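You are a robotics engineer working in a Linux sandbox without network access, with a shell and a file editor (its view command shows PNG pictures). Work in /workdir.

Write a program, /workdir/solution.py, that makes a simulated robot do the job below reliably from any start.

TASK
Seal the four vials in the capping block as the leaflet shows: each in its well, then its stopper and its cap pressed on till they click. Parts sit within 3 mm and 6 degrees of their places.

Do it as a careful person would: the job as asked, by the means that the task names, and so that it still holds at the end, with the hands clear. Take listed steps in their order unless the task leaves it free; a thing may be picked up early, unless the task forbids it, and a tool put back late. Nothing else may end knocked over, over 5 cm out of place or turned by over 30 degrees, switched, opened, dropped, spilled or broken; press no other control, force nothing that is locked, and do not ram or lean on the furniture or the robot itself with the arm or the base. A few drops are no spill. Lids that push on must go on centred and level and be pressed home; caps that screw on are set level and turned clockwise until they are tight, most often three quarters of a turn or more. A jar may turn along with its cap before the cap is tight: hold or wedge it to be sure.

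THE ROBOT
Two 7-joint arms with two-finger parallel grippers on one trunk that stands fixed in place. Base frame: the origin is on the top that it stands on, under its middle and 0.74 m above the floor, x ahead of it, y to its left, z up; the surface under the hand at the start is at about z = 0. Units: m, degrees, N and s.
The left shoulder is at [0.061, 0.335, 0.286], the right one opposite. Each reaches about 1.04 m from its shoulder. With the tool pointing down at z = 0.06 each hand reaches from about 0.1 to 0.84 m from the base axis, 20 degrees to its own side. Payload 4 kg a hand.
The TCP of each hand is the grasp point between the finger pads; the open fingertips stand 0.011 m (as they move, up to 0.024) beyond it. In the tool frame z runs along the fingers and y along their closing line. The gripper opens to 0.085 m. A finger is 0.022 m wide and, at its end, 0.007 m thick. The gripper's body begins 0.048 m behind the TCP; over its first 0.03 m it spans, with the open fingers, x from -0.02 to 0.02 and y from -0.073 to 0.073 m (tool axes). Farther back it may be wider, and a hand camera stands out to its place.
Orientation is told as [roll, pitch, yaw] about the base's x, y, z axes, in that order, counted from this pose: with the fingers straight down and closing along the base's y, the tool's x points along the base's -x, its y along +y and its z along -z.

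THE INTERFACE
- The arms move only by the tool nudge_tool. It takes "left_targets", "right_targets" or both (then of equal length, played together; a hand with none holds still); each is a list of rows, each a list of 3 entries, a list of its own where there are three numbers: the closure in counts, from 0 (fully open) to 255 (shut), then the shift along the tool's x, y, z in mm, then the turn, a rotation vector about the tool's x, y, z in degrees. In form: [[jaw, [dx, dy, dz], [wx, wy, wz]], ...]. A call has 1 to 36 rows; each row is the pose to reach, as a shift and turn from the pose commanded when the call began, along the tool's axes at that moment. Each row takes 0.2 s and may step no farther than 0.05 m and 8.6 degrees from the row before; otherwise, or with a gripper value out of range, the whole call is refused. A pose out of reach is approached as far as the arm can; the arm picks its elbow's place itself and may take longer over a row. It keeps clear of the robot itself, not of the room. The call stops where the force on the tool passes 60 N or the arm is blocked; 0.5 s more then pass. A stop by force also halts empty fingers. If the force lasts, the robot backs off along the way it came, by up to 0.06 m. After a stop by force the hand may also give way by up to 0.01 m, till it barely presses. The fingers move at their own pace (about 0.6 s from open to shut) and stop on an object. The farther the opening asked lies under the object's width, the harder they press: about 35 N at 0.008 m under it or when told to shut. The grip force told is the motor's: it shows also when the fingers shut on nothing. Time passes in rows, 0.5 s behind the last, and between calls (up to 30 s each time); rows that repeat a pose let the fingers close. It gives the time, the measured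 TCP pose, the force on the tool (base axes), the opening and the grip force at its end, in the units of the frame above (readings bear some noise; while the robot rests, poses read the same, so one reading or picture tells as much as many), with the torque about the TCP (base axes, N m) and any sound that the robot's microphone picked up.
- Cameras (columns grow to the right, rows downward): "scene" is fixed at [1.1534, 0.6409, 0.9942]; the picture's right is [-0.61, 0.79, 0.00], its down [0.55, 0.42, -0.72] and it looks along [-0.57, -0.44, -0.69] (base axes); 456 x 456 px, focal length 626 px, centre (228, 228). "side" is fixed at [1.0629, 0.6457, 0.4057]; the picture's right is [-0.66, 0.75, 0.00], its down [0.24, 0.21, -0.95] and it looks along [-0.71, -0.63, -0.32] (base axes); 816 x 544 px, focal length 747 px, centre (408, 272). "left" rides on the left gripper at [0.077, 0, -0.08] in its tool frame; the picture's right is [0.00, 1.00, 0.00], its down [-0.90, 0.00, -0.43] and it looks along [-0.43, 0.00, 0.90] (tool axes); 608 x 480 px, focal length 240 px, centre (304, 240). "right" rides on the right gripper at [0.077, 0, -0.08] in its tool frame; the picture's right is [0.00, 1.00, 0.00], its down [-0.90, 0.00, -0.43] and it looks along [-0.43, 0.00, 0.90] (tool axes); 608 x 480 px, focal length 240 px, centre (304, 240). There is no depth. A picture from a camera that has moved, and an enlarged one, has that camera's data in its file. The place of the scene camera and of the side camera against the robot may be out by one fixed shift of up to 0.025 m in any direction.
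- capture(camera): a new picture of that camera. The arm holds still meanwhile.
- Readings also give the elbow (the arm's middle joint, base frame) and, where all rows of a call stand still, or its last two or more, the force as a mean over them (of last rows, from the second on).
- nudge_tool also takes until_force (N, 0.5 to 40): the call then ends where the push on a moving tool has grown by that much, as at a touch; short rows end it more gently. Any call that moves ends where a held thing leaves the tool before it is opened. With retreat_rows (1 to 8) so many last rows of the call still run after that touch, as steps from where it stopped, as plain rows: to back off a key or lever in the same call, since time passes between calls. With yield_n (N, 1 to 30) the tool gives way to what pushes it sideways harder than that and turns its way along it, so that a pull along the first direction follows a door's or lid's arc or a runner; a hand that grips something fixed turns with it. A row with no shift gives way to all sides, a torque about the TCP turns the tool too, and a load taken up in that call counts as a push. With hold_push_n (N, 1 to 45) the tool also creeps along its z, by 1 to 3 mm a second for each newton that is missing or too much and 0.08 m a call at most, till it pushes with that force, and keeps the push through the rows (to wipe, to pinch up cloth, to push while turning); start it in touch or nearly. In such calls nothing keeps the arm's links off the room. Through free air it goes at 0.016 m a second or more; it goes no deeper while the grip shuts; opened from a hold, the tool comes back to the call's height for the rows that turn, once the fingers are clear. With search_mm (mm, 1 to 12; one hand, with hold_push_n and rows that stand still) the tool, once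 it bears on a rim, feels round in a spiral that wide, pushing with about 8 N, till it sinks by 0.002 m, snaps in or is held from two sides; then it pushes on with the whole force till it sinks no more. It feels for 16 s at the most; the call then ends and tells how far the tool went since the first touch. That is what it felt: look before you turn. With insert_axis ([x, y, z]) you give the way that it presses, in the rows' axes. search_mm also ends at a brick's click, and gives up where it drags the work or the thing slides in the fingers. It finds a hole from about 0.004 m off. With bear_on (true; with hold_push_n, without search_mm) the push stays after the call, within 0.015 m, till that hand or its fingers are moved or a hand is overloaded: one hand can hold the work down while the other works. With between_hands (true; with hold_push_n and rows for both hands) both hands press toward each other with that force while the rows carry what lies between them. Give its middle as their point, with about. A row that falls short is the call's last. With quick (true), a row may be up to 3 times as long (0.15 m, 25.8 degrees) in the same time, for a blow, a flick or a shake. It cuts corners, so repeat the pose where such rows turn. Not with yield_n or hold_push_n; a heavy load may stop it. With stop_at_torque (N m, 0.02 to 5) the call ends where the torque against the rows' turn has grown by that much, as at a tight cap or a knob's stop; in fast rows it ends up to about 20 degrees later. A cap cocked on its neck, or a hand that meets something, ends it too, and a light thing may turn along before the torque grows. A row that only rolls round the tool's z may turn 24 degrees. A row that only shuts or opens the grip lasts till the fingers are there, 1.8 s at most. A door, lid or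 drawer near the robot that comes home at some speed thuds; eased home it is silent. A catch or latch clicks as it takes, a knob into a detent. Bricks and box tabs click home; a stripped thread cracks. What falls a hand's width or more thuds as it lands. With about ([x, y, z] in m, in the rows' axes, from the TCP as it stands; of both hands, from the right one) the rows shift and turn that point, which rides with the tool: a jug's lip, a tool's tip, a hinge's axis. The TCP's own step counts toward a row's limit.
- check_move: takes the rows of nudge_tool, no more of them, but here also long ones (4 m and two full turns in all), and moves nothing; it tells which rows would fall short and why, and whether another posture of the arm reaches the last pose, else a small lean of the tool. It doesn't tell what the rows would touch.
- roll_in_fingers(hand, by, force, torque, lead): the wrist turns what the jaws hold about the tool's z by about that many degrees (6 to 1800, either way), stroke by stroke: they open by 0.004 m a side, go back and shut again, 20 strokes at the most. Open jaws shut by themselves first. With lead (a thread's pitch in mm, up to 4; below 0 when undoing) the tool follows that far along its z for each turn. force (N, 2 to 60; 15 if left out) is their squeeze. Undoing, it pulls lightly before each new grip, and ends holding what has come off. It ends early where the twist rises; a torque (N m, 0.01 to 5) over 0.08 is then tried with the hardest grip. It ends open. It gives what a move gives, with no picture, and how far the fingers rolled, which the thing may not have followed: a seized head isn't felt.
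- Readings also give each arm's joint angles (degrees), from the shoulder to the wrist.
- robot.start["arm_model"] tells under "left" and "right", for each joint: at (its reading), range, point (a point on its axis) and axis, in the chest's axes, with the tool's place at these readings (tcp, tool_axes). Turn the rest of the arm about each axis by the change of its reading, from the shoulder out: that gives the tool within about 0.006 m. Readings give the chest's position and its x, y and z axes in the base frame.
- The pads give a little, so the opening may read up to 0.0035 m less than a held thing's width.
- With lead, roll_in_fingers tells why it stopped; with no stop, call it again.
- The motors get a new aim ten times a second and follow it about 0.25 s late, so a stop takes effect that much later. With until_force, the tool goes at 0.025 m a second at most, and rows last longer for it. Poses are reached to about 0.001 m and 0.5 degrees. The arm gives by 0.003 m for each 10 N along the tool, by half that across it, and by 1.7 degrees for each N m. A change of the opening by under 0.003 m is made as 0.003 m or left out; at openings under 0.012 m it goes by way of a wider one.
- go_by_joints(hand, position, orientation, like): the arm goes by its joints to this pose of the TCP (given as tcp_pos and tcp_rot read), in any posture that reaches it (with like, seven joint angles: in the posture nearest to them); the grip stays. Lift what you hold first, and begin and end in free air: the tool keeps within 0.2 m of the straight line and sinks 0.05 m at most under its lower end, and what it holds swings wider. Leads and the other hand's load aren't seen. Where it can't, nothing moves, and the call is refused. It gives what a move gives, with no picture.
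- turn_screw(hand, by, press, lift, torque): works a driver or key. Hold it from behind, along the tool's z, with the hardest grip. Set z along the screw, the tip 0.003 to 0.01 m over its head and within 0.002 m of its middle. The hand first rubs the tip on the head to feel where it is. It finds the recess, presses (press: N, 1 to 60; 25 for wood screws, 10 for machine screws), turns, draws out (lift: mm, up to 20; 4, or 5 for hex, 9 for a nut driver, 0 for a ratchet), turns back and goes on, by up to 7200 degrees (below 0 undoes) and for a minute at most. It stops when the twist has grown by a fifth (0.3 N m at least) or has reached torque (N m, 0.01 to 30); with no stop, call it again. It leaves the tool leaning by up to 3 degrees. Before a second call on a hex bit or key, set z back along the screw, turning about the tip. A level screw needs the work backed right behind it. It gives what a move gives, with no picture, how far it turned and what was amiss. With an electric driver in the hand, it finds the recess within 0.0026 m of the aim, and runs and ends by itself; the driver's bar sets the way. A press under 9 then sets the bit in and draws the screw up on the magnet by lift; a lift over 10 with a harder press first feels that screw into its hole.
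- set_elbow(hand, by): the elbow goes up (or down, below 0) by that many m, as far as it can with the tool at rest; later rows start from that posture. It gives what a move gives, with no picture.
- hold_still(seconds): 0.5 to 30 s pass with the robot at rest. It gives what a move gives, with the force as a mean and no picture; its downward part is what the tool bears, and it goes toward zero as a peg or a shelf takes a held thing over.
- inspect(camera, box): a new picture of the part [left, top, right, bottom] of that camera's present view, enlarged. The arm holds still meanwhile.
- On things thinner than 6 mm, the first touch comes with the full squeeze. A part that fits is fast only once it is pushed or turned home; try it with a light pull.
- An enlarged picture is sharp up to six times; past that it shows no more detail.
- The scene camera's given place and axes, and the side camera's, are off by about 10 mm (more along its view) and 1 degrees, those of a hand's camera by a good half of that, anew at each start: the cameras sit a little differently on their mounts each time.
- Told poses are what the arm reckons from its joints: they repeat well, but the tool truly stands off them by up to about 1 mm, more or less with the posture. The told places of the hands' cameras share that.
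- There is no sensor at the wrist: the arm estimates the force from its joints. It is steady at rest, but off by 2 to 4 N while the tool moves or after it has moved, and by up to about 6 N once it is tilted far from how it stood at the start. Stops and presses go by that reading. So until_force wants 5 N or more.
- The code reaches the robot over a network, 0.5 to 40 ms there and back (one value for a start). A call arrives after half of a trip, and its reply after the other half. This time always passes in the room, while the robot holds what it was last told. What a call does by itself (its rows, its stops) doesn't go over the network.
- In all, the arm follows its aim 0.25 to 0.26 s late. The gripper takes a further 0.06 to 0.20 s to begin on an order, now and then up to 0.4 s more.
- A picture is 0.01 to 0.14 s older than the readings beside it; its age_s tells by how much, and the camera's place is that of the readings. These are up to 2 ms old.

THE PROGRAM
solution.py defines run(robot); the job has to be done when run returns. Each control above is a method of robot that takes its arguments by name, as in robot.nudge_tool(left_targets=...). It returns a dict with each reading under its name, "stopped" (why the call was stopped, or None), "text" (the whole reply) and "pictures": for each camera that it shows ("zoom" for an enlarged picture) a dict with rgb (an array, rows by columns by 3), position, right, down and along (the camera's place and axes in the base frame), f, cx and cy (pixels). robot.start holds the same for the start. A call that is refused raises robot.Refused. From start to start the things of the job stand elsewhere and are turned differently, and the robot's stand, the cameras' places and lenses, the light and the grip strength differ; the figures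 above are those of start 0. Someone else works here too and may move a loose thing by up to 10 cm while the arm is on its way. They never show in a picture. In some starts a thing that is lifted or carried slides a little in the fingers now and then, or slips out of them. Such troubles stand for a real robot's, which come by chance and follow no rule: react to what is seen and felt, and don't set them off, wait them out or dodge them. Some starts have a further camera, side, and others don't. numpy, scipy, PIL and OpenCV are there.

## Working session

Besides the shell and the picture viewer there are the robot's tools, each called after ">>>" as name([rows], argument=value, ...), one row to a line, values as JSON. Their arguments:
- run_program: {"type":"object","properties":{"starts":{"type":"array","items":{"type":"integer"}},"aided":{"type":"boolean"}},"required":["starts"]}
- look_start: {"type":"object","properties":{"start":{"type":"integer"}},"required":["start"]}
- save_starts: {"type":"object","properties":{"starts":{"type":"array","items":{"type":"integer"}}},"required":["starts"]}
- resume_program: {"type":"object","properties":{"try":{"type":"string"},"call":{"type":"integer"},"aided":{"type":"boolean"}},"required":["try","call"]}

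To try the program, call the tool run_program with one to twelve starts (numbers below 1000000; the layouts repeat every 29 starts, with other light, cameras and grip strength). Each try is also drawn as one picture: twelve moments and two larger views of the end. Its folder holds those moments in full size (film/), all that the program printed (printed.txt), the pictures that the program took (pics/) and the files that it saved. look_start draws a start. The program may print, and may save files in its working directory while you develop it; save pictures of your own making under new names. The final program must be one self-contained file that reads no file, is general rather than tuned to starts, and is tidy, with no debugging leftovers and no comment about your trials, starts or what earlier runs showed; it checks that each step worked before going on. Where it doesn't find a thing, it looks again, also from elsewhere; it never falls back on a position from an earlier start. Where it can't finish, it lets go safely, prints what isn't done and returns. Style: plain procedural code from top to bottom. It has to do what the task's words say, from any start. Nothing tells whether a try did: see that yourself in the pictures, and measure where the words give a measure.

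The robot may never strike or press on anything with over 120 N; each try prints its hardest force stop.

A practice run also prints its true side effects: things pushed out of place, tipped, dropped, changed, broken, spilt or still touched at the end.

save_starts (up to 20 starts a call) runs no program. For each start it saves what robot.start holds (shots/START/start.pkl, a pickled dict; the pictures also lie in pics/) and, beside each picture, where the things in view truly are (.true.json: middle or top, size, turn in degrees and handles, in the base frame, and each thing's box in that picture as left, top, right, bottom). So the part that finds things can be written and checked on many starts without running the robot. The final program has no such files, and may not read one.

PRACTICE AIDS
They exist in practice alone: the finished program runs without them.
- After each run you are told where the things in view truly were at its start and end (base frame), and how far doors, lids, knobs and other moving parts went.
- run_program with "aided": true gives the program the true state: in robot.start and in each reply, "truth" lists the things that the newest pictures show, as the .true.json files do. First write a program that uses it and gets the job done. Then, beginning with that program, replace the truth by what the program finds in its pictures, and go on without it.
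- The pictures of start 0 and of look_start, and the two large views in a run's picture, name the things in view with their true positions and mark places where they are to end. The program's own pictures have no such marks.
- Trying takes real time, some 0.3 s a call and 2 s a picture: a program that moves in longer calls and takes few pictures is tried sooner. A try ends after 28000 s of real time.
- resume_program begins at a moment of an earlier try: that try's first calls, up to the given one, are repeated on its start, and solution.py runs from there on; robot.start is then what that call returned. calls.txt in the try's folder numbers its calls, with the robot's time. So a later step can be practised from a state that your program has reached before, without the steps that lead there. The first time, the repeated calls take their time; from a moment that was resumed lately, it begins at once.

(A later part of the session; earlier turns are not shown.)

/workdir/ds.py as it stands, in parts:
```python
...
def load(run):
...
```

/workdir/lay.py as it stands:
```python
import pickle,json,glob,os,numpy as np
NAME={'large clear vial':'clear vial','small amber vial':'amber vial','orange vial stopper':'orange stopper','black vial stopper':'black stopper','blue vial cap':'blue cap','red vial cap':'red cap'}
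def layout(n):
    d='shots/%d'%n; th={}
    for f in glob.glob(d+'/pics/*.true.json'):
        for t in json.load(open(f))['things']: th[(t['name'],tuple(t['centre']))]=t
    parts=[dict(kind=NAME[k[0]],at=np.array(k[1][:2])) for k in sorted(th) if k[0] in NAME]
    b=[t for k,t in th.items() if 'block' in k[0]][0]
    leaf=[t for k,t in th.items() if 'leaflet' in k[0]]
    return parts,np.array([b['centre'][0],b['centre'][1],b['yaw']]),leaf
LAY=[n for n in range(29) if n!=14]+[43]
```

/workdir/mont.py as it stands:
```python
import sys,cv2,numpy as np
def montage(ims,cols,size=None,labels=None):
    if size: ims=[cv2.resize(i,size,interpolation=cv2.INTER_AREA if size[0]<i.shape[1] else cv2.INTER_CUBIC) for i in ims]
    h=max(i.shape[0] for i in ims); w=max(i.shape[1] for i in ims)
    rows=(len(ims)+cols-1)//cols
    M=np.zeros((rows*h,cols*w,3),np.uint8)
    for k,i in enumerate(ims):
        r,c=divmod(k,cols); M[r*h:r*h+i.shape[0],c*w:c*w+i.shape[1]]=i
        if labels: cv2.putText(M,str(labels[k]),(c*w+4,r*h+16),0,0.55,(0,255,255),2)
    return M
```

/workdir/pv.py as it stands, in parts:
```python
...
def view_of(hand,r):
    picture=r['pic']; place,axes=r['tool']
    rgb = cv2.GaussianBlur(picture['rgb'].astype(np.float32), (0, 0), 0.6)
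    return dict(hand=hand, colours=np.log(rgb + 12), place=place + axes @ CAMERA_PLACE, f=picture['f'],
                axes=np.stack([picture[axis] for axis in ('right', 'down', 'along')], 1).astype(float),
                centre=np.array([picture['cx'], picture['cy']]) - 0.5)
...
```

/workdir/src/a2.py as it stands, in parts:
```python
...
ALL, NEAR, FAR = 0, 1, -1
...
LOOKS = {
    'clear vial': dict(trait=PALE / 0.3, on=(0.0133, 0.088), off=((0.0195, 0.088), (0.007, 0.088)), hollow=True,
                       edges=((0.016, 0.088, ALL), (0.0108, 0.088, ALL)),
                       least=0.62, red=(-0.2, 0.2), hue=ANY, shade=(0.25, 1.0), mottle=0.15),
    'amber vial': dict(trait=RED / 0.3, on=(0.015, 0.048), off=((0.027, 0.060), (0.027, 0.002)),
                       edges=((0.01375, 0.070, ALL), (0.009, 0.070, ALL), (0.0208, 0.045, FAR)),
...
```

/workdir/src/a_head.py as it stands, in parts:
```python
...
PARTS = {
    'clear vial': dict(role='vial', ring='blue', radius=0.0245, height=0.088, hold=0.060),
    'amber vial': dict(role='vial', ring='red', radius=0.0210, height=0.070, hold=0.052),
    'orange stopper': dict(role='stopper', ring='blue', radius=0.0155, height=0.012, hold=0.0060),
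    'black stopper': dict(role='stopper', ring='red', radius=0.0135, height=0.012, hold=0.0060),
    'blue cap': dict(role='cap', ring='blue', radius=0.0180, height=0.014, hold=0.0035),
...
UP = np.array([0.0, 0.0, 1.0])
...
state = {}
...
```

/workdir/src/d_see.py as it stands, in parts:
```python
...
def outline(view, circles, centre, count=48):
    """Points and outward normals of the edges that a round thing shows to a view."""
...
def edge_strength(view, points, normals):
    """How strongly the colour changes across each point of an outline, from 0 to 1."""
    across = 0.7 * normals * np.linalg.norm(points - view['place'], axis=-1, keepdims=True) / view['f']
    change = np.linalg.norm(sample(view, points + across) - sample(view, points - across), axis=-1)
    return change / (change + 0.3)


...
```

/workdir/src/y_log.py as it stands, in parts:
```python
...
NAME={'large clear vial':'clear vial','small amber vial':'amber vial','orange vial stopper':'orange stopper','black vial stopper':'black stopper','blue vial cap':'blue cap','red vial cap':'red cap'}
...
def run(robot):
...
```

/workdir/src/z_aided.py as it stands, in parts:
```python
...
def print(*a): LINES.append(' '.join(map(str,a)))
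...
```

```bash
cd /workdir && cat src/e_job.py src/y_log.py
```

```text
# ---------------------------------------------------------------- finding things

def missing_kinds():
    """The kinds of which fewer parts are known on the bench than the wells still need."""
    kinds = []
    for kind, part in PARTS.items():
        needed = sum(ring == part['ring'] and done <= stage_of(kind) for (_, ring), done in zip(WELLS, state['done']))
        known = sum(thing['kind'] == kind for thing in state['parts'] + [*filter(None, state['load'].values())])
        kinds += [kind] * (needed - known)
    return kinds


def add_part(kind, at):
    state['parts'].append(dict(kind=kind, at=at, cost=None))
    state['ground'].append(at)
    state['area'] = ConvexHull(state['ground']).equations


def remove_part(part):
    state['parts'] = [p for p in state['parts'] if p is not part]


def take_stock(sightings):
    """Enter the block and the missing parts where several views agree on them. Tells whether all is known."""
    groups = [g for g in gather(sightings, 0.008) if len(g['seen']) > 1]
    block, wells = block_among(groups)
    if len(wells) > 2:
        if state['block'] is not None:
            block[2] = state['block'][2] + wrap(2 * (block[2] - state['block'][2])) / 2
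        state['block'], state['block lost'] = block, False
        state['ground'] += [block[:2] + turn_z(block[2])[:2, :2] @ (BLOCK_HALF * corner)
                            for corner in itertools.product((-1, 1), repeat=2)]
        state['area'] = ConvexHull(state['ground']).equations
    if state['block lost']:
        return False
    for group in groups:
        apart = all(np.hypot(*(group['at'] - p['at'])) > 0.028 for p in state['parts'])
        if group['kind'] in missing_kinds() and apart and gap_to_block(np.r_[group['at'], 0]) > 0.008:
            add_part(group['kind'], group['at'])
    log('stock', state['block'], [(p['kind'], p['at']) for p in state['parts']], missing_kinds())
    return not missing_kinds()


def turned_views(robot, hand, swing, out, z=HIGH_Z):
    """Views from one place over the bench, with the hand turned all the way round."""
    sense = 1 if to_polar(hand, state['pose'][hand])[3] > 0 else -1
    for turn in sense * np.arange(150, -151, -60):
        if travel(robot, hand, from_polar(hand, [swing, out, z, turn, 0]), None if state['load'][hand] else 0):
            yield snapshot(robot, hand)


def lookouts(stops, near):
    """The stops of both hands as (hand, swing, distance), the nearest to a place first."""
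    found = [(hand, swing * SIDE[hand], out) for hand in HANDS for swing, out in stops]
    return sorted(found, key=lambda s: np.hypot(*(from_polar(s[0], [*s[1:], 0, 0, 0])[:2] - near)))


def survey(robot):
    """Find the block and the twelve parts, and learn from the same views how the cameras sit."""
    for hand in HANDS:
        shift_to(robot, hand, raised(state['pose'][hand], max(HIGH_Z - state['pose'][hand][2], 0.001)))
    for hand in 2 * sorted(HANDS, key=lambda h: -SIDE[h] * state['pose'][h][1]):
        untwist(robot, hand)
        turn = 150 if to_polar(hand, state['pose'][hand])[3] > 0 else -150
        travel(robot, hand, from_polar(hand, [FIRST_STOP[0] * SIDE[hand], FIRST_STOP[1], HIGH_Z, turn, 0]), 0)
    state['overview'] = [view for hand in HANDS for view in turned_views(robot, hand, FIRST_STOP[0] * SIDE[hand], FIRST_STOP[1])]
    sightings = [s for view in state['overview'] for s in spot(view, LOOKS)]
    calibrate(HANDS, sightings, (0.035, 0.015, 0.008))
    centre = np.median([g['at'] for g in gather(sightings, 0.008) if len(g['seen']) > 1] or [[0.3, 0]], 0)
    for hand, swing, out in lookouts(OTHER_STOPS, centre):
        if take_stock(sightings):
            break
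        take_turn(robot, hand)
        views = list(turned_views(robot, hand, swing, out))
        state['overview'] += views
        sightings += [s for view in views for s in spot(view, LOOKS)]
        calibrate(HANDS, sightings, (0.025, 0.012, 0.008))
        state.update(parts=[], ground=[np.zeros(2)], block=None)
        state['block lost'] = True
    else:
        if not take_stock(sightings):
            raise Stuck('not found: ' + ', '.join(missing_kinds() if state['block'] is not None else ['the block']))
    for hand in sorted(HANDS, key=lambda h: -np.hypot(*(BASE[h] - state['block'][:2]))):
        tune_camera(robot, hand, sightings)


def tune_camera(robot, hand, sightings):
    """Refine a camera's mount from four close views of the block, each with the hand turned another way."""
    take_turn(robot, hand)
    sense = 1 if to_polar(hand, state['pose'][hand])[3] > 0 else -1
    places = [well_place(index) for index in range(4)] + [p['at'] for p in state['parts']]
    close = []
    for index, turn in enumerate(sense * np.array([135, 45, -45, -135])):
        polar = [[*to_polar(hand, np.r_[at, 0, 0, 0])[:2], z, turn + more, 0]
                 for at in places for z in (0.16, 0.21) for more in (-20, 0, 20)]
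        poses = from_polar(hand, polar)
        cost = (risk(*survey_poses(hand, poses, 0), least=0.02) + 5 * poses[:, 2]
                + 8 * np.linalg.norm(poses[:, :2] - well_place((1, 0, 3, 2)[index]), axis=1))
        if np.isfinite(cost.min()) and travel(robot, hand, poses[cost.argmin()], 0):
            close += spot(snapshot(robot, hand), LOOKS)
    if close:
        calibrate((hand,), sightings + close, (0.012, 0.005))
    log('mount', hand, len(close), state['mount'][hand])


def search(robot, hand, near):
    """Look again for whatever has gone from its place: first from above that place, then from elsewhere."""
    swing, out = to_polar(hand, np.r_[near, 0, 0, 0])[:2]
    stops = [(hand, swing, np.clip(out, 0.3, 0.55)), *lookouts((FIRST_STOP, *OTHER_STOPS), near)]
    sightings = []
    for looker, swing, out in stops:
        if state['load'][other(looker)]:
            continue
        take_turn(robot, looker)
        for view in turned_views(robot, looker, swing, out):
            sightings += spot(view, {*missing_kinds(), *(RING_KINDS if state['block lost'] else ())})
            if take_stock(sightings):
                return
    raise Stuck('not found again: ' + ', '.join(['the block'] if state['block lost'] else missing_kinds()))


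def find_well(view, well):
    """The middle of a well as a close view shows it, or None if the block is not where it was."""
    shifts, weights = [], []
    for group in gather(spot(view, RING_KINDS), 0.005):
        for index, (offset, ring) in enumerate(WELLS):
            if group['kind'] == ring + ' ring' and np.hypot(*(group['at'] - well_place(index))) < 0.005:
                shifts.append(group['at'] - well_place(index))
                weights.append((0.05 / (0.05 + abs(offset - WELLS[well][0]))) ** 2)
    log('rings', np.array(shifts) * 1000, np.array(weights))
    return well_place(well) + np.average(shifts, 0, weights) if shifts else None


def find_top(view, well, near):
    """The middle of the uppermost part in a well, or None if the view does not show that part there."""
    ring, stage = WELLS[well][1], state['done'][well] - 1
    kind = next(k for k, part in PARTS.items() if part['ring'] == ring and stage_of(k) == stage)
    at, fit = pinpoint(view, kind, near, 0.003, seat_of(kind)[0] - (0.001 if stage else 0))
    log('top', kind, (at - near) * 1000, fit)
    return at if fit > 0.4 and np.hypot(*(at - near)) < 0.0025 else None


# ---------------------------------------------------------------- taking and placing

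def holds(hand):
    load = state['load'][hand]
    return load is not None and abs(width(hand) - open_for(load['kind'], 0)) < 0.004


def place_in_hand(view, hand):
    """By how much the held part seems to lie off its place in the hand, along the tool's x and y."""
    load, (place, axes) = state['load'][hand], tool(hand)
    ways = np.array([np.cross(UP, axes[:, 1]), axes[:, 1]]) * [[np.sign(-axes[2, 2])], [1]]
    shift, fit = best_shift(view, *outline(view, LOOKS[load['kind']]['edges'], place + axes @ load['foot']), 0.008, ways)
    log('inhand', hand, ways @ shift * 1000, fit)
    return ways @ shift


def pick(robot, plan, poses):
    """From the look pose, take the part and lift it. Tells whether the hand now holds it."""
    hand, part, kind = plan['hand'], plan['part'], plan['part']['kind']
    others = [p['at'] for p in state['parts'] if p is not part]
    seen = [g['at'] for g in gather(spot(snapshot(robot, hand), [kind]), 0.005)
            if all(np.hypot(*(g['at'] - at)) > 0.02 for at in others) and gap_to_block(np.r_[g['at'], 0]) > 0.008]
    at = min(seen, key=lambda a: np.hypot(*(a - part['at'])), default=None)
    log('pick', kind, part['at'], at)
    if at is None or np.hypot(*(at - part['at'])) > 0.008:
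        remove_part(part)
        return False
    part['at'] = at
    shift_to(robot, hand, stations(kind, at, 0, PARTS[kind]['height'], plan['take'], plan['tilt'])[1])
    view = snapshot(robot, hand)
    again, fit = pinpoint(view, kind, at, 0.003)
    log('again', (again - at) * 1000, fit, has_colours(view, kind, again))
    remove_part(part)
    if fit < 0.3 or np.hypot(*(again - at)) > 0.0025:
        return False
    _, above, down = stations(kind, at, 0, PARTS[kind]['height'], plan['take'], plan['tilt'])
    shift_to(robot, hand, down, 0.006, until_force=12)
    if miss(hand, down)[0] < 0.003:
        set_fingers(robot, hand, open_for(kind, -0.004))
        place, axes = tool(hand)
        state['load'][hand] = dict(kind=kind, foot=(np.r_[at, 0] - place) @ axes * [1, 0, 1])
    if holds(hand):
        state['load'][hand]['seems'] = place_in_hand(snapshot(robot, hand), hand)
        shift_to(robot, hand, above, 0.012)
    if not holds(hand):
        let_go(robot, hand, kind, above)
    return holds(hand)


def let_go(robot, hand, kind, clear):
    """Open the fingers and rise straight to the height of a clear pose."""
    state['load'][hand] = None
    set_fingers(robot, hand, max(open_for(kind, 0.005), width(hand)))
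    shift_to(robot, hand, raised(state['pose'][hand], max(clear[2] - state['pose'][hand][2], 0.001)), 0.02)


def lower(robot, hand, at, seat):
    """Lower the held part till it bears. Tells how far its foot then is above the seat's floor."""
    foot, (yaw, tilt) = state['load'][hand]['foot'], state['pose'][hand][3:]
    down = pose_with(np.r_[at, seat[0]], foot, yaw, tilt)
    shift_to(robot, hand, raised(down, seat[1] - seat[0] + 0.008))
    if holds(hand):
        shift_to(robot, hand, raised(down, -0.0015), 0.004, until_force=7)
    place, axes = tool(hand)
    log('lower', hand, ((place + axes @ foot)[2] - seat[0]) * 1000)
    return (place + axes @ foot)[2] - seat[0]


def carry(robot, plan, at, seat):
    """Bring the held part to the look pose over a place, at the planned yaw or else another."""
    hand, kind = plan['hand'], state['load'][plan['hand']]['kind']
    ways = approaches(hand, kind, at, *seat, plan['tilt'], 0.005)
    planned = [yaw for _, yaw in ways if abs(wrap(yaw - plan['put'])) < 1]
    for yaw in planned + [yaw for _, yaw in ways[::3][:5]]:
        look, above, down = stations(kind, at, *seat, yaw, plan['tilt'])
        if travel(robot, hand, look, None, (above, down)) or not holds(hand):
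            return holds(hand)
    return False


def set_on_bench(robot, plan, at):
    """Set the held part down on the bench. Tells whether it stands there."""
    hand, kind = plan['hand'], state['load'][plan['hand']]['kind']
    if not carry(robot, plan, at, (0, PARTS[kind]['height'])):
        return False
    look = state['pose'][hand]
    lower(robot, hand, at, (0, 0.01))
    if not holds(hand):
        return False
    let_go(robot, hand, kind, look)
    add_part(kind, at)
    return True


def set_in_well(robot, plan):
    """Set the held part in its place in a well and let go of it. Tells whether it sits there."""
    hand, well, seat = plan['hand'], plan['well'], plan['seat']
    load = state['load'][hand]
    for _ in range(4):
        if not carry(robot, plan, well_place(well), seat):
            return False
        look, view = state['pose'][hand], snapshot(robot, hand)
        at = find_well(view, well)
        if at is not None:
            state['block'][:2] += at - well_place(well)
        top = find_top(view, well, well_place(well)) if state['done'][well] else None
        at = at if top is None else top
        if at is None:
            state['block lost'] = True
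            search(robot, hand, state['block'][:2])
            continue
        seems = place_in_hand(view, hand)
        if np.hypot(*(seems - load['seems'])) > 0.0025:
            log('SLID', seems - load['seems'])
        state['clicks'] = 0
        height = lower(robot, hand, at, seat)
        if not holds(hand):
            return False
        if height < 0.003:
            let_go(robot, hand, load['kind'], look)
            plan['target'] = at
            return True
        shift_to(robot, hand, look, 0.02)
    return False


def press(robot, plan):
    """Press a stopper or a cap home with the shut fingertips. Tells whether it clicked."""
    hand, kind = plan['hand'], plan['part']['kind']
    look, top = state['pose'][hand], plan['seat'][0] + PARTS[kind]['height']
    tip = np.array([-0.011 * np.sign(plan['tilt']), 0, fingertip(0)])
    touch = pose_with(np.r_[plan['target'], top], tip, *look[3:])
    set_fingers(robot, hand, 0)
    for force in (26, 34, 40):
        shift_to(robot, hand, raised(touch, 0.005))
        shift_to(robot, hand, raised(touch, -0.03), 0.003, until_force=force)
        log('pressed', hand, (state['pose'][hand][2] - touch[2]) * 1000, state['clicks'])
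        if state['clicks']:
            break
    shift_to(robot, hand, look, 0.02)
    return state['clicks'] > 0


def perform(robot, plan):
    """Carry out one transfer. Tells whether it got as far as the part, so that the plans have to be made anew."""
    hand, part, well = plan['hand'], plan['part'], plan['well']
    take, put, ways = carries(plan)
    if not ways:
        return False
    log('plan', part['kind'], part['at'], well, hand, plan['tilt'], plan['take'], plan['put'], plan['cost'], plan['target'])
    take_turn(robot, hand)
    if not travel(robot, hand, take[0], open_for(part['kind'], 0.008), take[1:]):
        return False
    if not any(controller_accepts(robot, hand, np.array([take[0], *way, *put])) for way in ways[:3]):
        return False
    state['failures'].append((part['at'], (hand, plan['tilt'])))
    if not pick(robot, plan, take):
        search(robot, hand, part['at'])
    elif set_on_bench(robot, plan, plan['target']) if well is None else set_in_well(robot, plan):
        if well is not None:
            state['done'][well] += 1
            if stage_of(part['kind']) and not press(robot, plan):
                state['done'][well] -= 1
                raise Stuck('the %s did not click' % part['kind'])
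            find_top(snapshot(robot, hand), well, plan['target'])
    elif holds(hand) and set_on_bench(robot, dict(plan, put=plan['take']), part['at']):
        pass
    elif holds(hand):
        raise Stuck('no way to set the %s down' % part['kind'])
    else:
        place = tool(hand)[0]
        let_go(robot, hand, part['kind'], raised(state['pose'][hand], 0.03))
        search(robot, hand, place[:2])
    return True


def plans():
    """All that could be done next, the most pressing first: awkward parts are moved while there is room."""
    for part in state['parts']:
        if part['cost'] is None:
            part['cost'] = cost_in_its_turn(part, part['at'])
        if part['cost'] > 4.5:
            yield from [t for t in relays(part) if t['cost'] < part['cost']][:8]
    due = [part for part in state['parts'] if stage_of(part['kind']) == min(state['done'])]
    yield from sorted((t for part in due for t in deliveries(part)), key=lambda t: t['cost'])[:40]
    yield from sorted((t for part in due for t in relays(part)), key=lambda t: t['cost'])[:40]


def withdraw(robot):
    """Set down whatever is still held, and take both hands clear."""
    for hand in HANDS:
        if holds(hand):
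            kind, start = state['load'][hand]['kind'], state['pose'][hand]
            shift_to(robot, hand, raised(start, -start[2]), 0.005, until_force=7)
            let_go(robot, hand, kind, start)
        state['load'][hand] = None
    for hand in sorted(HANDS, key=lambda h: h != state['active']):
        if miss(hand, parking(hand))[0] > 0.02:
            travel(robot, hand, parking(hand))


def run(robot):
    state.update(reading=robot.start, aim={}, pose={}, active=None, clicks=0, opening=dict.fromkeys(HANDS, 0.085),
                 load=dict.fromkeys(HANDS), mount=dict.fromkeys(HANDS, np.zeros(7)),
                 block=None, parts=[], done=[0] * 4, ground=[np.zeros(2)], failures=[])
    state['block lost'] = True
    for hand in HANDS:
        adopt_measured_pose(hand)
    try:
        survey(robot)
        for _ in range(40):
            if min(state['done']) == len(ROLES):
                break
            if not any(perform(robot, plan) for plan in plans()):
                raise Stuck('no way to bring a %s to its well' % ROLES[min(state['done'])])
    except (Stuck, robot.Refused) as trouble:
        print('Stopped:', trouble)
    withdraw(robot)
    for number, done in enumerate(state['done'], 1):
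        if done < len(ROLES):
            print('Not done in well %d: %s' % (number, ', '.join(ROLES[done:])))
    if min(state['done']) == len(ROLES):
        print('All four vials are sealed.')


import pickle,traceback,time
NAME={'large clear vial':'clear vial','small amber vial':'amber vial','orange vial stopper':'orange stopper','black vial stopper':'black stopper','blue vial cap':'blue cap','red vial cap':'red cap'}
REC=[]; LINES=[]; TRUTH=[None]
np.set_printoptions(precision=3,suppress=True,linewidth=250)
def fmt(x):
    if isinstance(x,(float,np.floating)): return '%.2f'%x
    if isinstance(x,(list,tuple)): return '['+' '.join(fmt(y) for y in x)+']'
    if isinstance(x,np.ndarray): return np.array2string(x,precision=3 if x.size and np.abs(x).max()<1 else 2).replace('\n','')
    return str(x)
def log(kind,*a):
    if kind=='send':
        hand,pose,n,opt,r=a; p,ax=tool(hand); q=posture(hand,pose)
        LINES.append('%6.1f %s n%d %s -> %s err %s F%s w%.4f g%.0f elb%.3f %s %s'%(r['time_s'],hand[0],n,opt or '',pose.round(3),((p-pose[:3])*1000).round(1),r[hand+'_contact_force'],r[hand+'_grip_width'],r[hand+'_gripper_force'],np.linalg.norm(q[1]-r[hand+'_elbow']),r['stopped'] or '',r.get('heard') or ''))
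    elif kind=='check':
        if 'fall short' in a[1]: LINES.append('   check '+a[1][a[1].find('('):][:120])
    elif kind=='elbow': LINES.append('   elbow '+fmt([a[1],a[2][a[0]+'_elbow']]))
    elif kind=='shot':
        h=a[0]; LINES.append('   shot %d'%len(REC))
        REC.append(dict(hand=h,tool=tool(h),width=width(h),truth=TRUTH[0],pos=a[1]['position'],poses=dict(state['pose']),done=list(state['done']),mount=dict(state['mount']),load=state['load'][h] and dict(state['load'][h]),block=None if state['block'] is None else state['block'].copy(),parts=[(p['kind'],p['at']) for p in state['parts']]))
    else:
        s=''
        if kind=='inhand' and TRUTH[0]:
            L=state['load'][a[0]]; pl,ax=tool(a[0]); c=[t for t in TRUTH[0] if NAME.get(t['name'])==L['kind']]
            if c:
                t=min(c,key=lambda t:np.linalg.norm(t['centre']-pl)); s=' TRUE %s tilt %s'%((((t['centre']-PARTS[L['kind']]['height']/2*UP-pl)@ax-L['foot'])*1000).round(1),t['tilt'])
        if kind=='stock': a=(a[0],len(a[1]),a[2])+((a[1],) if len(a[1])==12 else ())
        LINES.append('  %s %s%s'%(kind.upper(),' '.join(fmt(x) for x in a),s))
_run=run
class Spy:
    def __init__(s,r): s.r=r
    def __getattr__(s,n): return getattr(s.r,n)
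    def capture(s,**k):
        x=s.r.capture(**k); TRUTH[0]=x.get('truth'); return x
def run(robot):
    t0=time.process_time()
    try: _run(Spy(robot))
    except Exception:
        LINES.append(traceback.format_exc()); print('CRASH',traceback.format_exc()[-100:])
    finally:
        LINES.append('cpu %.0f'%(time.process_time()-t0))
        pickle.dump(REC,open('rec.pkl','wb')); open('log.txt','w').write('\n'.join(LINES))
```

```bash
cd /workdir && cat ds.py pv.py pm.py an.py sh.sh p8.py p9.py; ls runs; ls runs/022_start48 | head -20; du -sh runs
```

```text
import pickle,glob,json,numpy as np,cv2
from dev import loadpic,proj
from mont import montage
from lay import NAME
RUNS=['015_start26','016_start1','016_start2','016_start20','016_start28']
def load(run):
    R=pickle.load(open('runs/%s/rec.pkl'%run,'rb'))
    fs=[f[:-4] for f in sorted(glob.glob('runs/%s/pics/*.png'%run),key=lambda f:int(f.split('/')[-1].split('_')[0])) if not f.split('/')[-1].startswith('000') and 'scene' not in f]
    assert len(fs)==len(R),(len(fs),len(R))
    for r,f in zip(R,fs):
        r['pic']=loadpic(f); r['file']=f
        assert np.abs(r['pic']['position']-r['pos']).max()<1e-3
    return R
from ds import *
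import time,sys
exec(open('src/a_head.py').read()+open('src/a2.py').read()+open('src/b_plan.py').read()+open('src/d_see.py').read())
def view_of(hand,r):
    picture=r['pic']; place,axes=r['tool']
    rgb = cv2.GaussianBlur(picture['rgb'].astype(np.float32), (0, 0), 0.6)
    return dict(hand=hand, colours=np.log(rgb + 12), place=place + axes @ CAMERA_PLACE, f=picture['f'],
                axes=np.stack([picture[axis] for axis in ('right', 'down', 'along')], 1).astype(float),
                centre=np.array([picture['cx'], picture['cy']]) - 0.5)
log=lambda *a:None
state['mount']={h:np.zeros(7) for h in HANDS}
np.set_printoptions(precision=3,suppress=True,linewidth=170)
def truths(T):
    out=[]
    for t in T or []:
        if t['name'] in NAME and t['foot_top_z'][0]<0.002: out.append((NAME[t['name']],np.array(t['centre'][:2])))
        if 'block' in t['name']:
            for o,c in WELLS: out.append((c+' ring',np.array(t['centre'][:2])+o*turn_z(t['yaw'])[:2,0]))
    return out
def truemount(R,h):
    obs=[]
    for r in R:
        if r['hand']==h and r['tag'] in('survey','calib','pick'):
            v=view_of(h,r['pic']); T=truths(r['truth'])
            for k in ('blue cap','red cap','orange stopper','blue ring','red ring'):
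                if 'ring' in k and sum(r['done']): continue
                for s,xy in spot(v,k):
                    c=[p for kk,p in T if kk==k and np.hypot(*(p-xy))<0.03]
                    if s>(0.9 if 'ring' not in k else 0.6) and c:
                        z=LOOKS[k]['on'][1]; p,fit=pinpoint(v,k,xy,0.004)
                        obs.append((v,project(v,np.r_[p,z]),np.r_[c[0],z],k))
    def res(m):
        state['mount'][h]=m
        return np.concatenate([project(v,P)-u for v,u,P,k in obs])
    s=least_squares(res,np.zeros(6),loss='soft_l1',f_scale=0.5); e=res(s.x)
    return s.x,np.median(np.abs(e)),len(obs)
import cv2,glob,sys
from mont import *
# pm.py cols run:shot ...
cols=int(sys.argv[1]); ims=[]
for a in sys.argv[2:]:
    run,k=a.split(':'); run=glob.glob('runs/'+run+'*')[0]
    fs=sorted([f for f in glob.glob(run+'/pics/*.png') if not f.split('/')[-1].startswith('000')],key=lambda f:int(f.split('/')[-1].split('_')[0]))
    ims.append(cv2.imread(fs[int(k)]))
w=min(1600//cols,608)
cv2.imwrite('v/c.png',montage(ims,cols,size=(w,w*480//608),labels=[a[9:] for a in sys.argv[2:]]))
import sys,re,glob,numpy as np
from collections import Counter
for run in sorted(r for a in sys.argv[1:] for r in glob.glob('runs/'+a+'*')):
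    L=open(run+'/log.txt').read().split('\n'); t=0; plan=''; out=[]; n=0; C=Counter(); shot=''
    for i,l in enumerate(L):
        m=re.match(r'\s*(\d+\.\d) [lr] ',l)
        if m: t=float(m[1])
        s=l.strip(); w=s.split()
        if not w: continue
        f=lambda x:[float(a) for a in re.findall(r'-?\d+\.?\d*(?:e-?\d+)?',x)]
        bad=None; C[w[0]]+=1
        if w[0]=='shot': shot=w[1]
        if w[0]=='PLAN': n+=1; plan='#%d '%n+re.sub(r'\s+',' ',s[5:])[:62]
        elif w[0]=='PICK' and (s.endswith('None') or np.hypot(*(np.array(f(s)[:2])-f(s)[2:4]))>0.003): bad=s
        elif w[0]=='AGAIN' and (f(s)[2]<0.36 or np.hypot(*f(s)[:2])>1.5): bad=s
        elif w[0]=='INHAND' and 'TRUE' in s and (np.abs(f(s)[3:6]).max()>2 or f(s)[6]>3): bad=s
        elif w[0]=='LOWER' and abs(f(s)[0])>1.6: bad=s
        elif w[0]=='PRESSED' and (f(s)[1]<1 or not -2.2<f(s)[0]<0.8): bad=s
        elif w[0]=='TOP' and (f(s)[2]<0.42 or np.hypot(*f(s)[:2])>1.6): bad=s
        elif w[0] in('UNTWISTED','SLID','Traceback','NOTE'): bad=s[:150]
        elif 'stopped' in l and 'until_force' not in l: bad=re.sub(r'err.*stopped','',s)[:130]
        elif 'stopped' in l and "'until_force': 12" in l: bad='PICK TOUCH '+s[:100]
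        elif 'left the tool' in l or 'thud' in l: bad=s[:40]+s[-90:]
        if bad: out.append('  %d s%s L%d %s | %s'%(t,shot,i+1,plan,bad))
    print(run,'plans',n,'checks',C['check'],'stock',C['STOCK'],L[-1]); 
    for o in out[:12]: print(o)
    if len(out)>12: print('  ... %d more'%(len(out)-12))
#!/bin/bash
sed -n "$2,$3p" runs/$1/log.txt | grep -v -E "^   (shot|elbow)" | sed -E "s/stopped in row [0-9]+ \((left|right) hand\): the force[^.]*/STOP/; s/ +/ /g; s/elb[0-9.]+//; s/\{'until_force': ([0-9]+)\}/u\1/" | cut -c1-${4:-150}
# detection regression: misses among parts in plain sight, and false alarms
from pv import *
from collections import Counter
from multiprocessing import Pool
def one(run):
    R=load(run); C=Counter(); out=[]
    for k,r in enumerate(R):
        if not r['truth'] or k<12 or (k%2 and r['tool'][0][2]>0.3): continue
        state['mount']=R[-1]['mount']; v=view_of(r['hand'],r)
        T=[(NAME[t['name']],np.array(t['centre'][:2])) for t in r['truth'] if t['name'] in NAME and t['foot_top_z'][0]<0.002 and t['tilt']<5]
        S=[(s['kind'],places_of([s])[1]) for s in spot(v,list(PARTS))]
        pl,ax=r['tool']
        for kind,at in T:
            P=np.r_[at,PARTS[kind]['height']]; loc=(P-pl)@ax
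            if np.linalg.norm(loc-LOOK_OFFSET)<0.025:
                ok=any(k2==kind and np.hypot(*(a-at))<0.005 for k2,a in S); C['look',kind,ok]+=1
                if not ok: out.append(('miss',run,k,kind))
            elif pl[2]>0.3 and in_sight(v,P) and np.hypot(*(at-pl[:2]))<0.3:
                C['high',kind,any(k2==kind and np.hypot(*(a-at))<0.008 for k2,a in S)]+=1
        for kind,a in S:
            if not any(k2==kind and np.hypot(*(a-at))<0.015 for k2,at in T): C['false',kind,True]+=1
    return C,out
if __name__=='__main__':
    tot=Counter()
    for C,out in Pool(2).map(one,sys.argv[1:]): tot+=C; print(out)
    for kind in PARTS: print(kind,'look %d/%d high %d/%d false %d'%(tot['look',kind,True],tot['look',kind,True]+tot['look',kind,False],tot['high',kind,True],tot['high',kind,True]+tot['high',kind,False],tot['false',kind,True]))
from pv import *
from multiprocessing import Pool
def one(run):
    R=load(run); L=open('runs/%s/log.txt'%run).read().split('\n')
    first=next(i for i,l in enumerate(L) if 'MOUNT' in l); last=max(i for i in range(first) if 'STOCK' in L[i])
    n=sum('shot' in l for l in L[:last]); state['mount']=R[n]['mount']
    V=[view_of(r['hand'],r) for r in R[:n]]
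    T=[(NAME[t['name']],np.array(t['centre'][:2])) for r in R[:n] for t in r['truth'] if t['name'] in NAME]
    S=[s for v in V for s in spot(v,list(PARTS))]; out=[]; blk=R[n]['block']
    for g in gather(S,0.008):
        if len(g['seen'])<2: continue
        true=any(k==g['kind'] and np.hypot(*(a-g['at']))<0.015 for k,a in T)
        P=np.r_[g['at'],PARTS[g['kind']]['height']]
        ins=sum(bool(in_sight(v,P)) and np.hypot(*(v['place'][:2]-g['at']))<0.45 for v in V)
        r=PARTS[g['kind']]['radius']
        pl=[np.ptp(np.percentile(sample(s['view'],np.r_[g['at'],0]+(r+0.014)*spokes(24))@PALE,[20,80])) for s in g['seen']]
        fit=[pinpoint(s['view'],g['kind'],g['at'],0.002)[1] for s in g['seen']]
        out.append((true,g['kind'],run[4:],len(g['seen']),ins,round(float(np.median(pl)),2),round(float(np.mean(fit)),2),round(np.hypot(*(g['at']-blk[:2])),2),g['at'].round(2)))
    return out
if __name__=='__main__':
    O=[o for x in Pool(2).map(one,[r[5:] for r in sorted(glob.glob('runs/02[12]_*'))]+['019_start31']) for o in x]
    print('false:'); [print('  ',*o[1:]) for o in O if not o[0]]
    print('weak true:'); [print('  ',*o[1:]) for o in O if o[0] and (o[3]<3 or o[3]<0.7*o[4] or (o[5]>0.3 and 'vial' not in o[1]) or o[7]>0.45)]
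    for k in PARTS: print(k,np.percentile([o[6] for o in O if o[0] and o[1]==k],[0,10,50]))
003_start22
004_start0
005_start0
006_start0
007_start0
008_start0
009_start0
010_start0
011_start0
012_start5
013_start26
014_start0
015_start26
016_start1
016_start2
016_start20
016_start28
017_start1
018_start0
019_start29
019_start31
020_start29
020_start33
020_start36
020_start44
020_start48
020_start49
020_start52
020_start57
021_start29
021_start33
022_start36
022_start38
022_start44
022_start48
022_start49
022_start52
022_start54
022_start57
calls.txt
film
film.png
log.txt
pics
printed.txt
rec.pkl
solution.py
890M	runs
```

View /workdir/start0/pics/000_side.png

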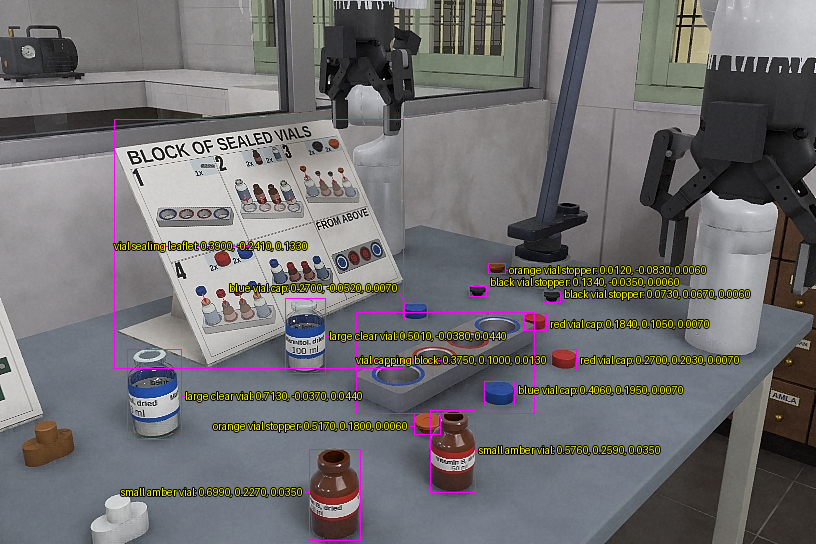

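```bash
cd /workdir && cat > p10.py <<'EOF'
# slide measure on saved in-hand shots
from pv import *
from multiprocessing import Pool
HELD={'clear vial':((0.016,0.088,ALL),(0.0108,0.088,ALL),(0.0245,0.0225,NEAR),(0.0245,0.0265,NEAR),(0.0245,0.0505,NEAR),(0.0245,0.0625,NEAR)),
 'amber vial':((0.01375,0.070,ALL),(0.009,0.070,ALL),(0.021,0.022,NEAR),(0.021,0.0245,NEAR),(0.021,0.0375,NEAR),(0.021,0.044,NEAR))}
def curve(v,r,ticks):
    L=r['load']; pl,ax=r['tool']; kind=L['kind']
    P,N=outline(v,HELD.get(kind,LOOKS[kind]['edges']),pl+ax@L['foot'])
    keep=np.abs(N@ax[:,1])<0.75
    P,N=P[keep],N[keep]
    return edge_strength(v,P+ticks[:,None,None]*ax[:,2],N).mean(1)
def one(run):
    R=load(run); out=[]; ticks=np.arange(-0.016,0.0161,0.00025)
    for k,r in enumerate(R):
        L=r['load']
        if not L or not r['truth'] or r['tool'][0][2]>0.3: continue
        state['mount']=r['mount']; v=view_of(r['hand'],r); pl,ax=r['tool']
        c=[t for t in r['truth'] if NAME.get(t['name'])==L['kind']]
        if not c: continue
        t=min(c,key=lambda t:np.linalg.norm(t['centre']-pl)); d=((t['centre']-PARTS[L['kind']]['height']/2*UP-pl)@ax-L['foot'])*1000
        if np.abs(d).max()>25: continue
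        f=curve(v,r,ticks); i=f.argmax(); second=f[np.abs(ticks-ticks[i])>0.002].max()
        out.append((L['kind'],run[4:],k,'seems' in L,round(r['poses'][r['hand']][4]),d.round(1),t['tilt'],round(ticks[i]*1000,2),round(f[i],2),round(second,2)))
    return out
if __name__=='__main__':
    O=[o for x in Pool(2).map(one,[r[5:] for r in sorted(glob.glob('runs/02[12]_*'))]+['019_start31']) for o in x]
    for k in PARTS:
        E=np.array([o[7]-o[5][2] for o in O if o[0]==k]); print(k,len(E),'err pct',np.percentile(E,[0,5,50,95,100]).round(1),'fit',np.percentile([o[8] for o in O if o[0]==k],[0,10,50]))
    for o in O:
        if abs(o[7]-o[5][2])>1.5 or abs(o[5][2])>2: print(*o)
EOF
time python3 p10.py
```

```text
clear vial 68 err pct [-1.2 -0.7  0.2  1.6  3.2] fit [0.28 0.41 0.48]
amber vial 44 err pct [-1.8 -1.   0.2  1.   1.6] fit [0.37 0.5  0.55]
orange stopper 40 err pct [-2.2 -1.4  0.2  1.5  2. ] fit [0.31  0.419 0.525]
black stopper 42 err pct [-1.2 -0.7  0.3  1.7 16. ] fit [0.34  0.432 0.54 ]
blue cap 46 err pct [-2.3 -1.9 -0.2  0.9  2.4] fit [0.32  0.425 0.515]
red cap 39 err pct [-1.5 -1.3  0.1  1.5  2.2] fit [0.38 0.45 0.54]
orange stopper start29 52 False -12 [ 0.4  0.1 -2.1] 8 -0.75 0.4 0.33
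red cap start29 68 True 0 [ 0.1 -0.4 -0.3] 0 1.25 0.55 0.28
orange stopper start44 122 False -24 [-1.7  0.   0.7] 2 -1.5 0.37 0.27
red cap start44 148 True -12 [-0.2 -0.6 -4.8] 4 -6.25 0.59 0.23
clear vial start48 53 True -24 [0.8 0.1 5.6] 1 8.75 0.37 0.28
clear vial start48 57 True -24 [1.  0.1 6. ] 1 8.75 0.39 0.28
clear vial start48 61 True -24 [ 2.1  0.2 12.6] 1 14.25 0.28 0.24
orange stopper start48 103 False 0 [ 0.3 -0.5 -1. ] 1 1.0 0.55 0.3
orange stopper start48 104 True 0 [ 0.3  0.1 -0.8] 1 0.75 0.63 0.22
clear vial start49 43 True 0 [-0.3 -0.3  2.9] 0 3.5 0.48 0.37
clear vial start49 46 True 0 [-0.5  0.3  2.8] 0 3.25 0.52 0.37
clear vial start49 49 True 0 [-0.3  0.6  6.6] 0 7.0 0.53 0.34
clear vial start49 50 True 0 [-0.4 -0.6  6.3] 0 7.0 0.51 0.36
amber vial start49 79 True 12 [ 0.6  0.7 -0.4] 0 1.25 0.55 0.39
black stopper start49 104 False 12 [ 0.7  0.6 -0.9] 3 1.0 0.68 0.27
black stopper start49 105 True 12 [ 0.3  0.8 -0.7] 2 1.0 0.74 0.47
amber vial start52 38 True -12 [-1.1  0.7  0.8] 0 -1.0 0.57 0.34
orange stopper start52 43 True 0 [-0.5  1.   2.2] 0 3.75 0.63 0.29
blue cap start52 71 True 12 [ 0.   0.3 -0.6] 14 1.75 0.56 0.38
red cap start52 86 True 12 [ 0.9  0.2 -0.4] 2 1.75 0.61 0.28
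clear vial start54 38 True -12 [-0.9  0.4  3.8] 1 3.75 0.48 0.31
clear vial start54 41 True -12 [-1.1 -0.7  3.3] 1 3.75 0.47 0.3
blue cap start54 92 True 0 [-0.9  0.1  0.7] 0 -1.25 0.49 0.33
red cap start54 97 True -12 [-0.5 -0.1 -3.2] 2 -3.5 0.5 0.24
blue cap start54 102 True -24 [-0.8  0.2  0.9] 0 -0.75 0.32 0.22
clear vial start57 26 True 0 [-0.  -0.3  5.5] 3 7.0 0.43 0.3
clear vial start57 27 True 0 [-0.1  0.7  5.6] 1 5.25 0.51 0.29
clear vial start57 28 True 0 [-0.3 -0.4  5.2] 0 4.75 0.5 0.33
clear vial start57 29 True 0 [-0.   0.1  5.1] 1 4.5 0.5 0.28
clear vial start57 42 False -12 [-0.5  0.2  0.1] 0 1.75 0.48 0.27
black stopper start57 61 True 0 [ 0.  -0.7 -2.6] 6 -2.25 0.52 0.41
orange stopper start57 75 True 0 [ 0.3  0.1 -2.2] 3 -1.5 0.5 0.3
blue cap start57 95 True -12 [-0.1 -0.6  0.9] 0 -1.25 0.7 0.36
orange stopper start31 55 True 0 [ 0.1  1.2 -2.6] 7 -1.5 0.5 0.46
black stopper start31 59 False 0 [ 1.3  0.5 -2. ] 13 -0.25 0.46 0.37
black stopper start31 60 True 0 [ 0.5  0.5 -1.3] 13 14.75 0.47 0.47
blue cap start31 78 True 0 [-1.2  0.1  0. ] 0 -1.75 0.56 0.32
blue cap start31 81 True 0 [-1.5 -0.4  0.3] 0 -2.0 0.54 0.27
blue cap start31 84 True 0 [-1.4 -0.7 -0. ] 0 -1.75 0.56 0.34
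real	0m12.351s
user	0m19.240s
sys	0m1.403s
```

```bash
cd /workdir && python3 an.py 022_start48 | cut -c1-170; grep -n "PLAN orange" runs/022_start48/log.txt | head -5; python3 - <<'EOF'
from ds import *
R=load('021_start33')
for k in (len(R)-30,len(R)-20,len(R)-10):
    for t in R[k]['truth']:
        if t['tilt']>20: print(k,t)
EOF
```

```text
runs/022_start48 plans 43 checks 0 stock 138 cpu 150
  194 s36 L141 #4 orange stopper [0.078 0.019] None right 24 15.00 -52.50 4.81 [ | AGAIN [0.89 1.98] 0.14 False
  215 s42 L162 #5 orange stopper [0.078 0.019] None right 33 15.00 -112.50 5.38  | AGAIN [1.9  3.19] 0.12 False
  298 s64 L232 #9 clear vial [0.194 0.421] 0 right -24 135.00 -127.50 2.67 [0.21 | LOWER right 12.80
  307 s65 L238 #10 clear vial [0.194 0.42 ] 0 right 12 -67.50 -82.50 2.21 [0.209  | PICK clear vial [0.194 0.42 ] [0.191 0.422]
  308 s66 L241 #10 clear vial [0.194 0.42 ] 0 right 12 -67.50 -82.50 2.21 [0.209  | AGAIN [2.92 2.68] 0.13 False
  333 s69 L255 #11 orange stopper [0.078 0.019] None left 24 15.00 45.00 5.81 [0. | PICK orange stopper [0.078 0.019] None
  432 s90 L358 #15 orange stopper [0.078 0.02 ] None right 24 15.00 -52.50 6.31 [ | AGAIN [-2.15  3.24] 0.13 False
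  453 s96 L379 #16 orange stopper [0.078 0.019] None right 33 15.00 -112.50 7.14  | AGAIN [ 1.65 -0.89] 0.12 False
  507 s107 L431 #18 orange stopper [0.078 0.019] 3 left 24 15.00 37.50 7.46 [ 0.20 | AGAIN [-0.24 -2.47] 0.10 False
  540 s113 L453 #19 orange stopper [0.078 0.019] 3 right 24 15.00 15.00 8.24 [ 0.2 | PICK orange stopper [0.078 0.019] None
  561 s119 L474 #20 orange stopper [0.078 0.019] None right 33 15.00 -112.50 8.67  | AGAIN [-3.06  0.12] 0.12 False
  593 s125 L497 #21 orange stopper [0.078 0.019] 3 left 24 15.00 37.50 8.98 [ 0.20 | AGAIN [-2.75  2.19] 0.09 False
  ... 22 more
134:  PLAN orange stopper [0.078 0.019] None right 24 15.00 -52.50 4.81 [0.3  0.24]
154:  PLAN orange stopper [0.078 0.019] None right 33 15.00 -112.50 5.38 [0.3  0.24]
251:  PLAN orange stopper [0.078 0.019] None left 24 15.00 45.00 5.81 [0.3  0.24]
351:  PLAN orange stopper [0.078 0.02 ] None right 24 15.00 -52.50 6.31 [0.3  0.24]
371:  PLAN orange stopper [0.078 0.019] None right 33 15.00 -112.50 7.14 [0.3  0.24]
96 {'name': 'large clear vial', 'centre': [0.259, -0.345, 0.024], 'size': [0.049, 0.049, 0.088], 'yaw': -52.0, 'tilt': 90, 'foot_top_z': [-0.01, 0.059]}
106 {'name': 'large clear vial', 'centre': [0.259, -0.345, 0.024], 'size': [0.049, 0.049, 0.088], 'yaw': -52.0, 'tilt': 90, 'foot_top_z': [-0.01, 0.059]}
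116 {'name': 'large clear vial', 'centre': [0.259, -0.345, 0.024], 'size': [0.049, 0.049, 0.088], 'yaw': -52.0, 'tilt': 90, 'foot_top_z': [-0.01, 0.059]}
```

```bash
cd /workdir && python3 pm.py 3 022_start48:35 022_start48:36 022_start48:69 022_start48:106 022_start48:107 021_start33:106
```

```text
(no output)
```

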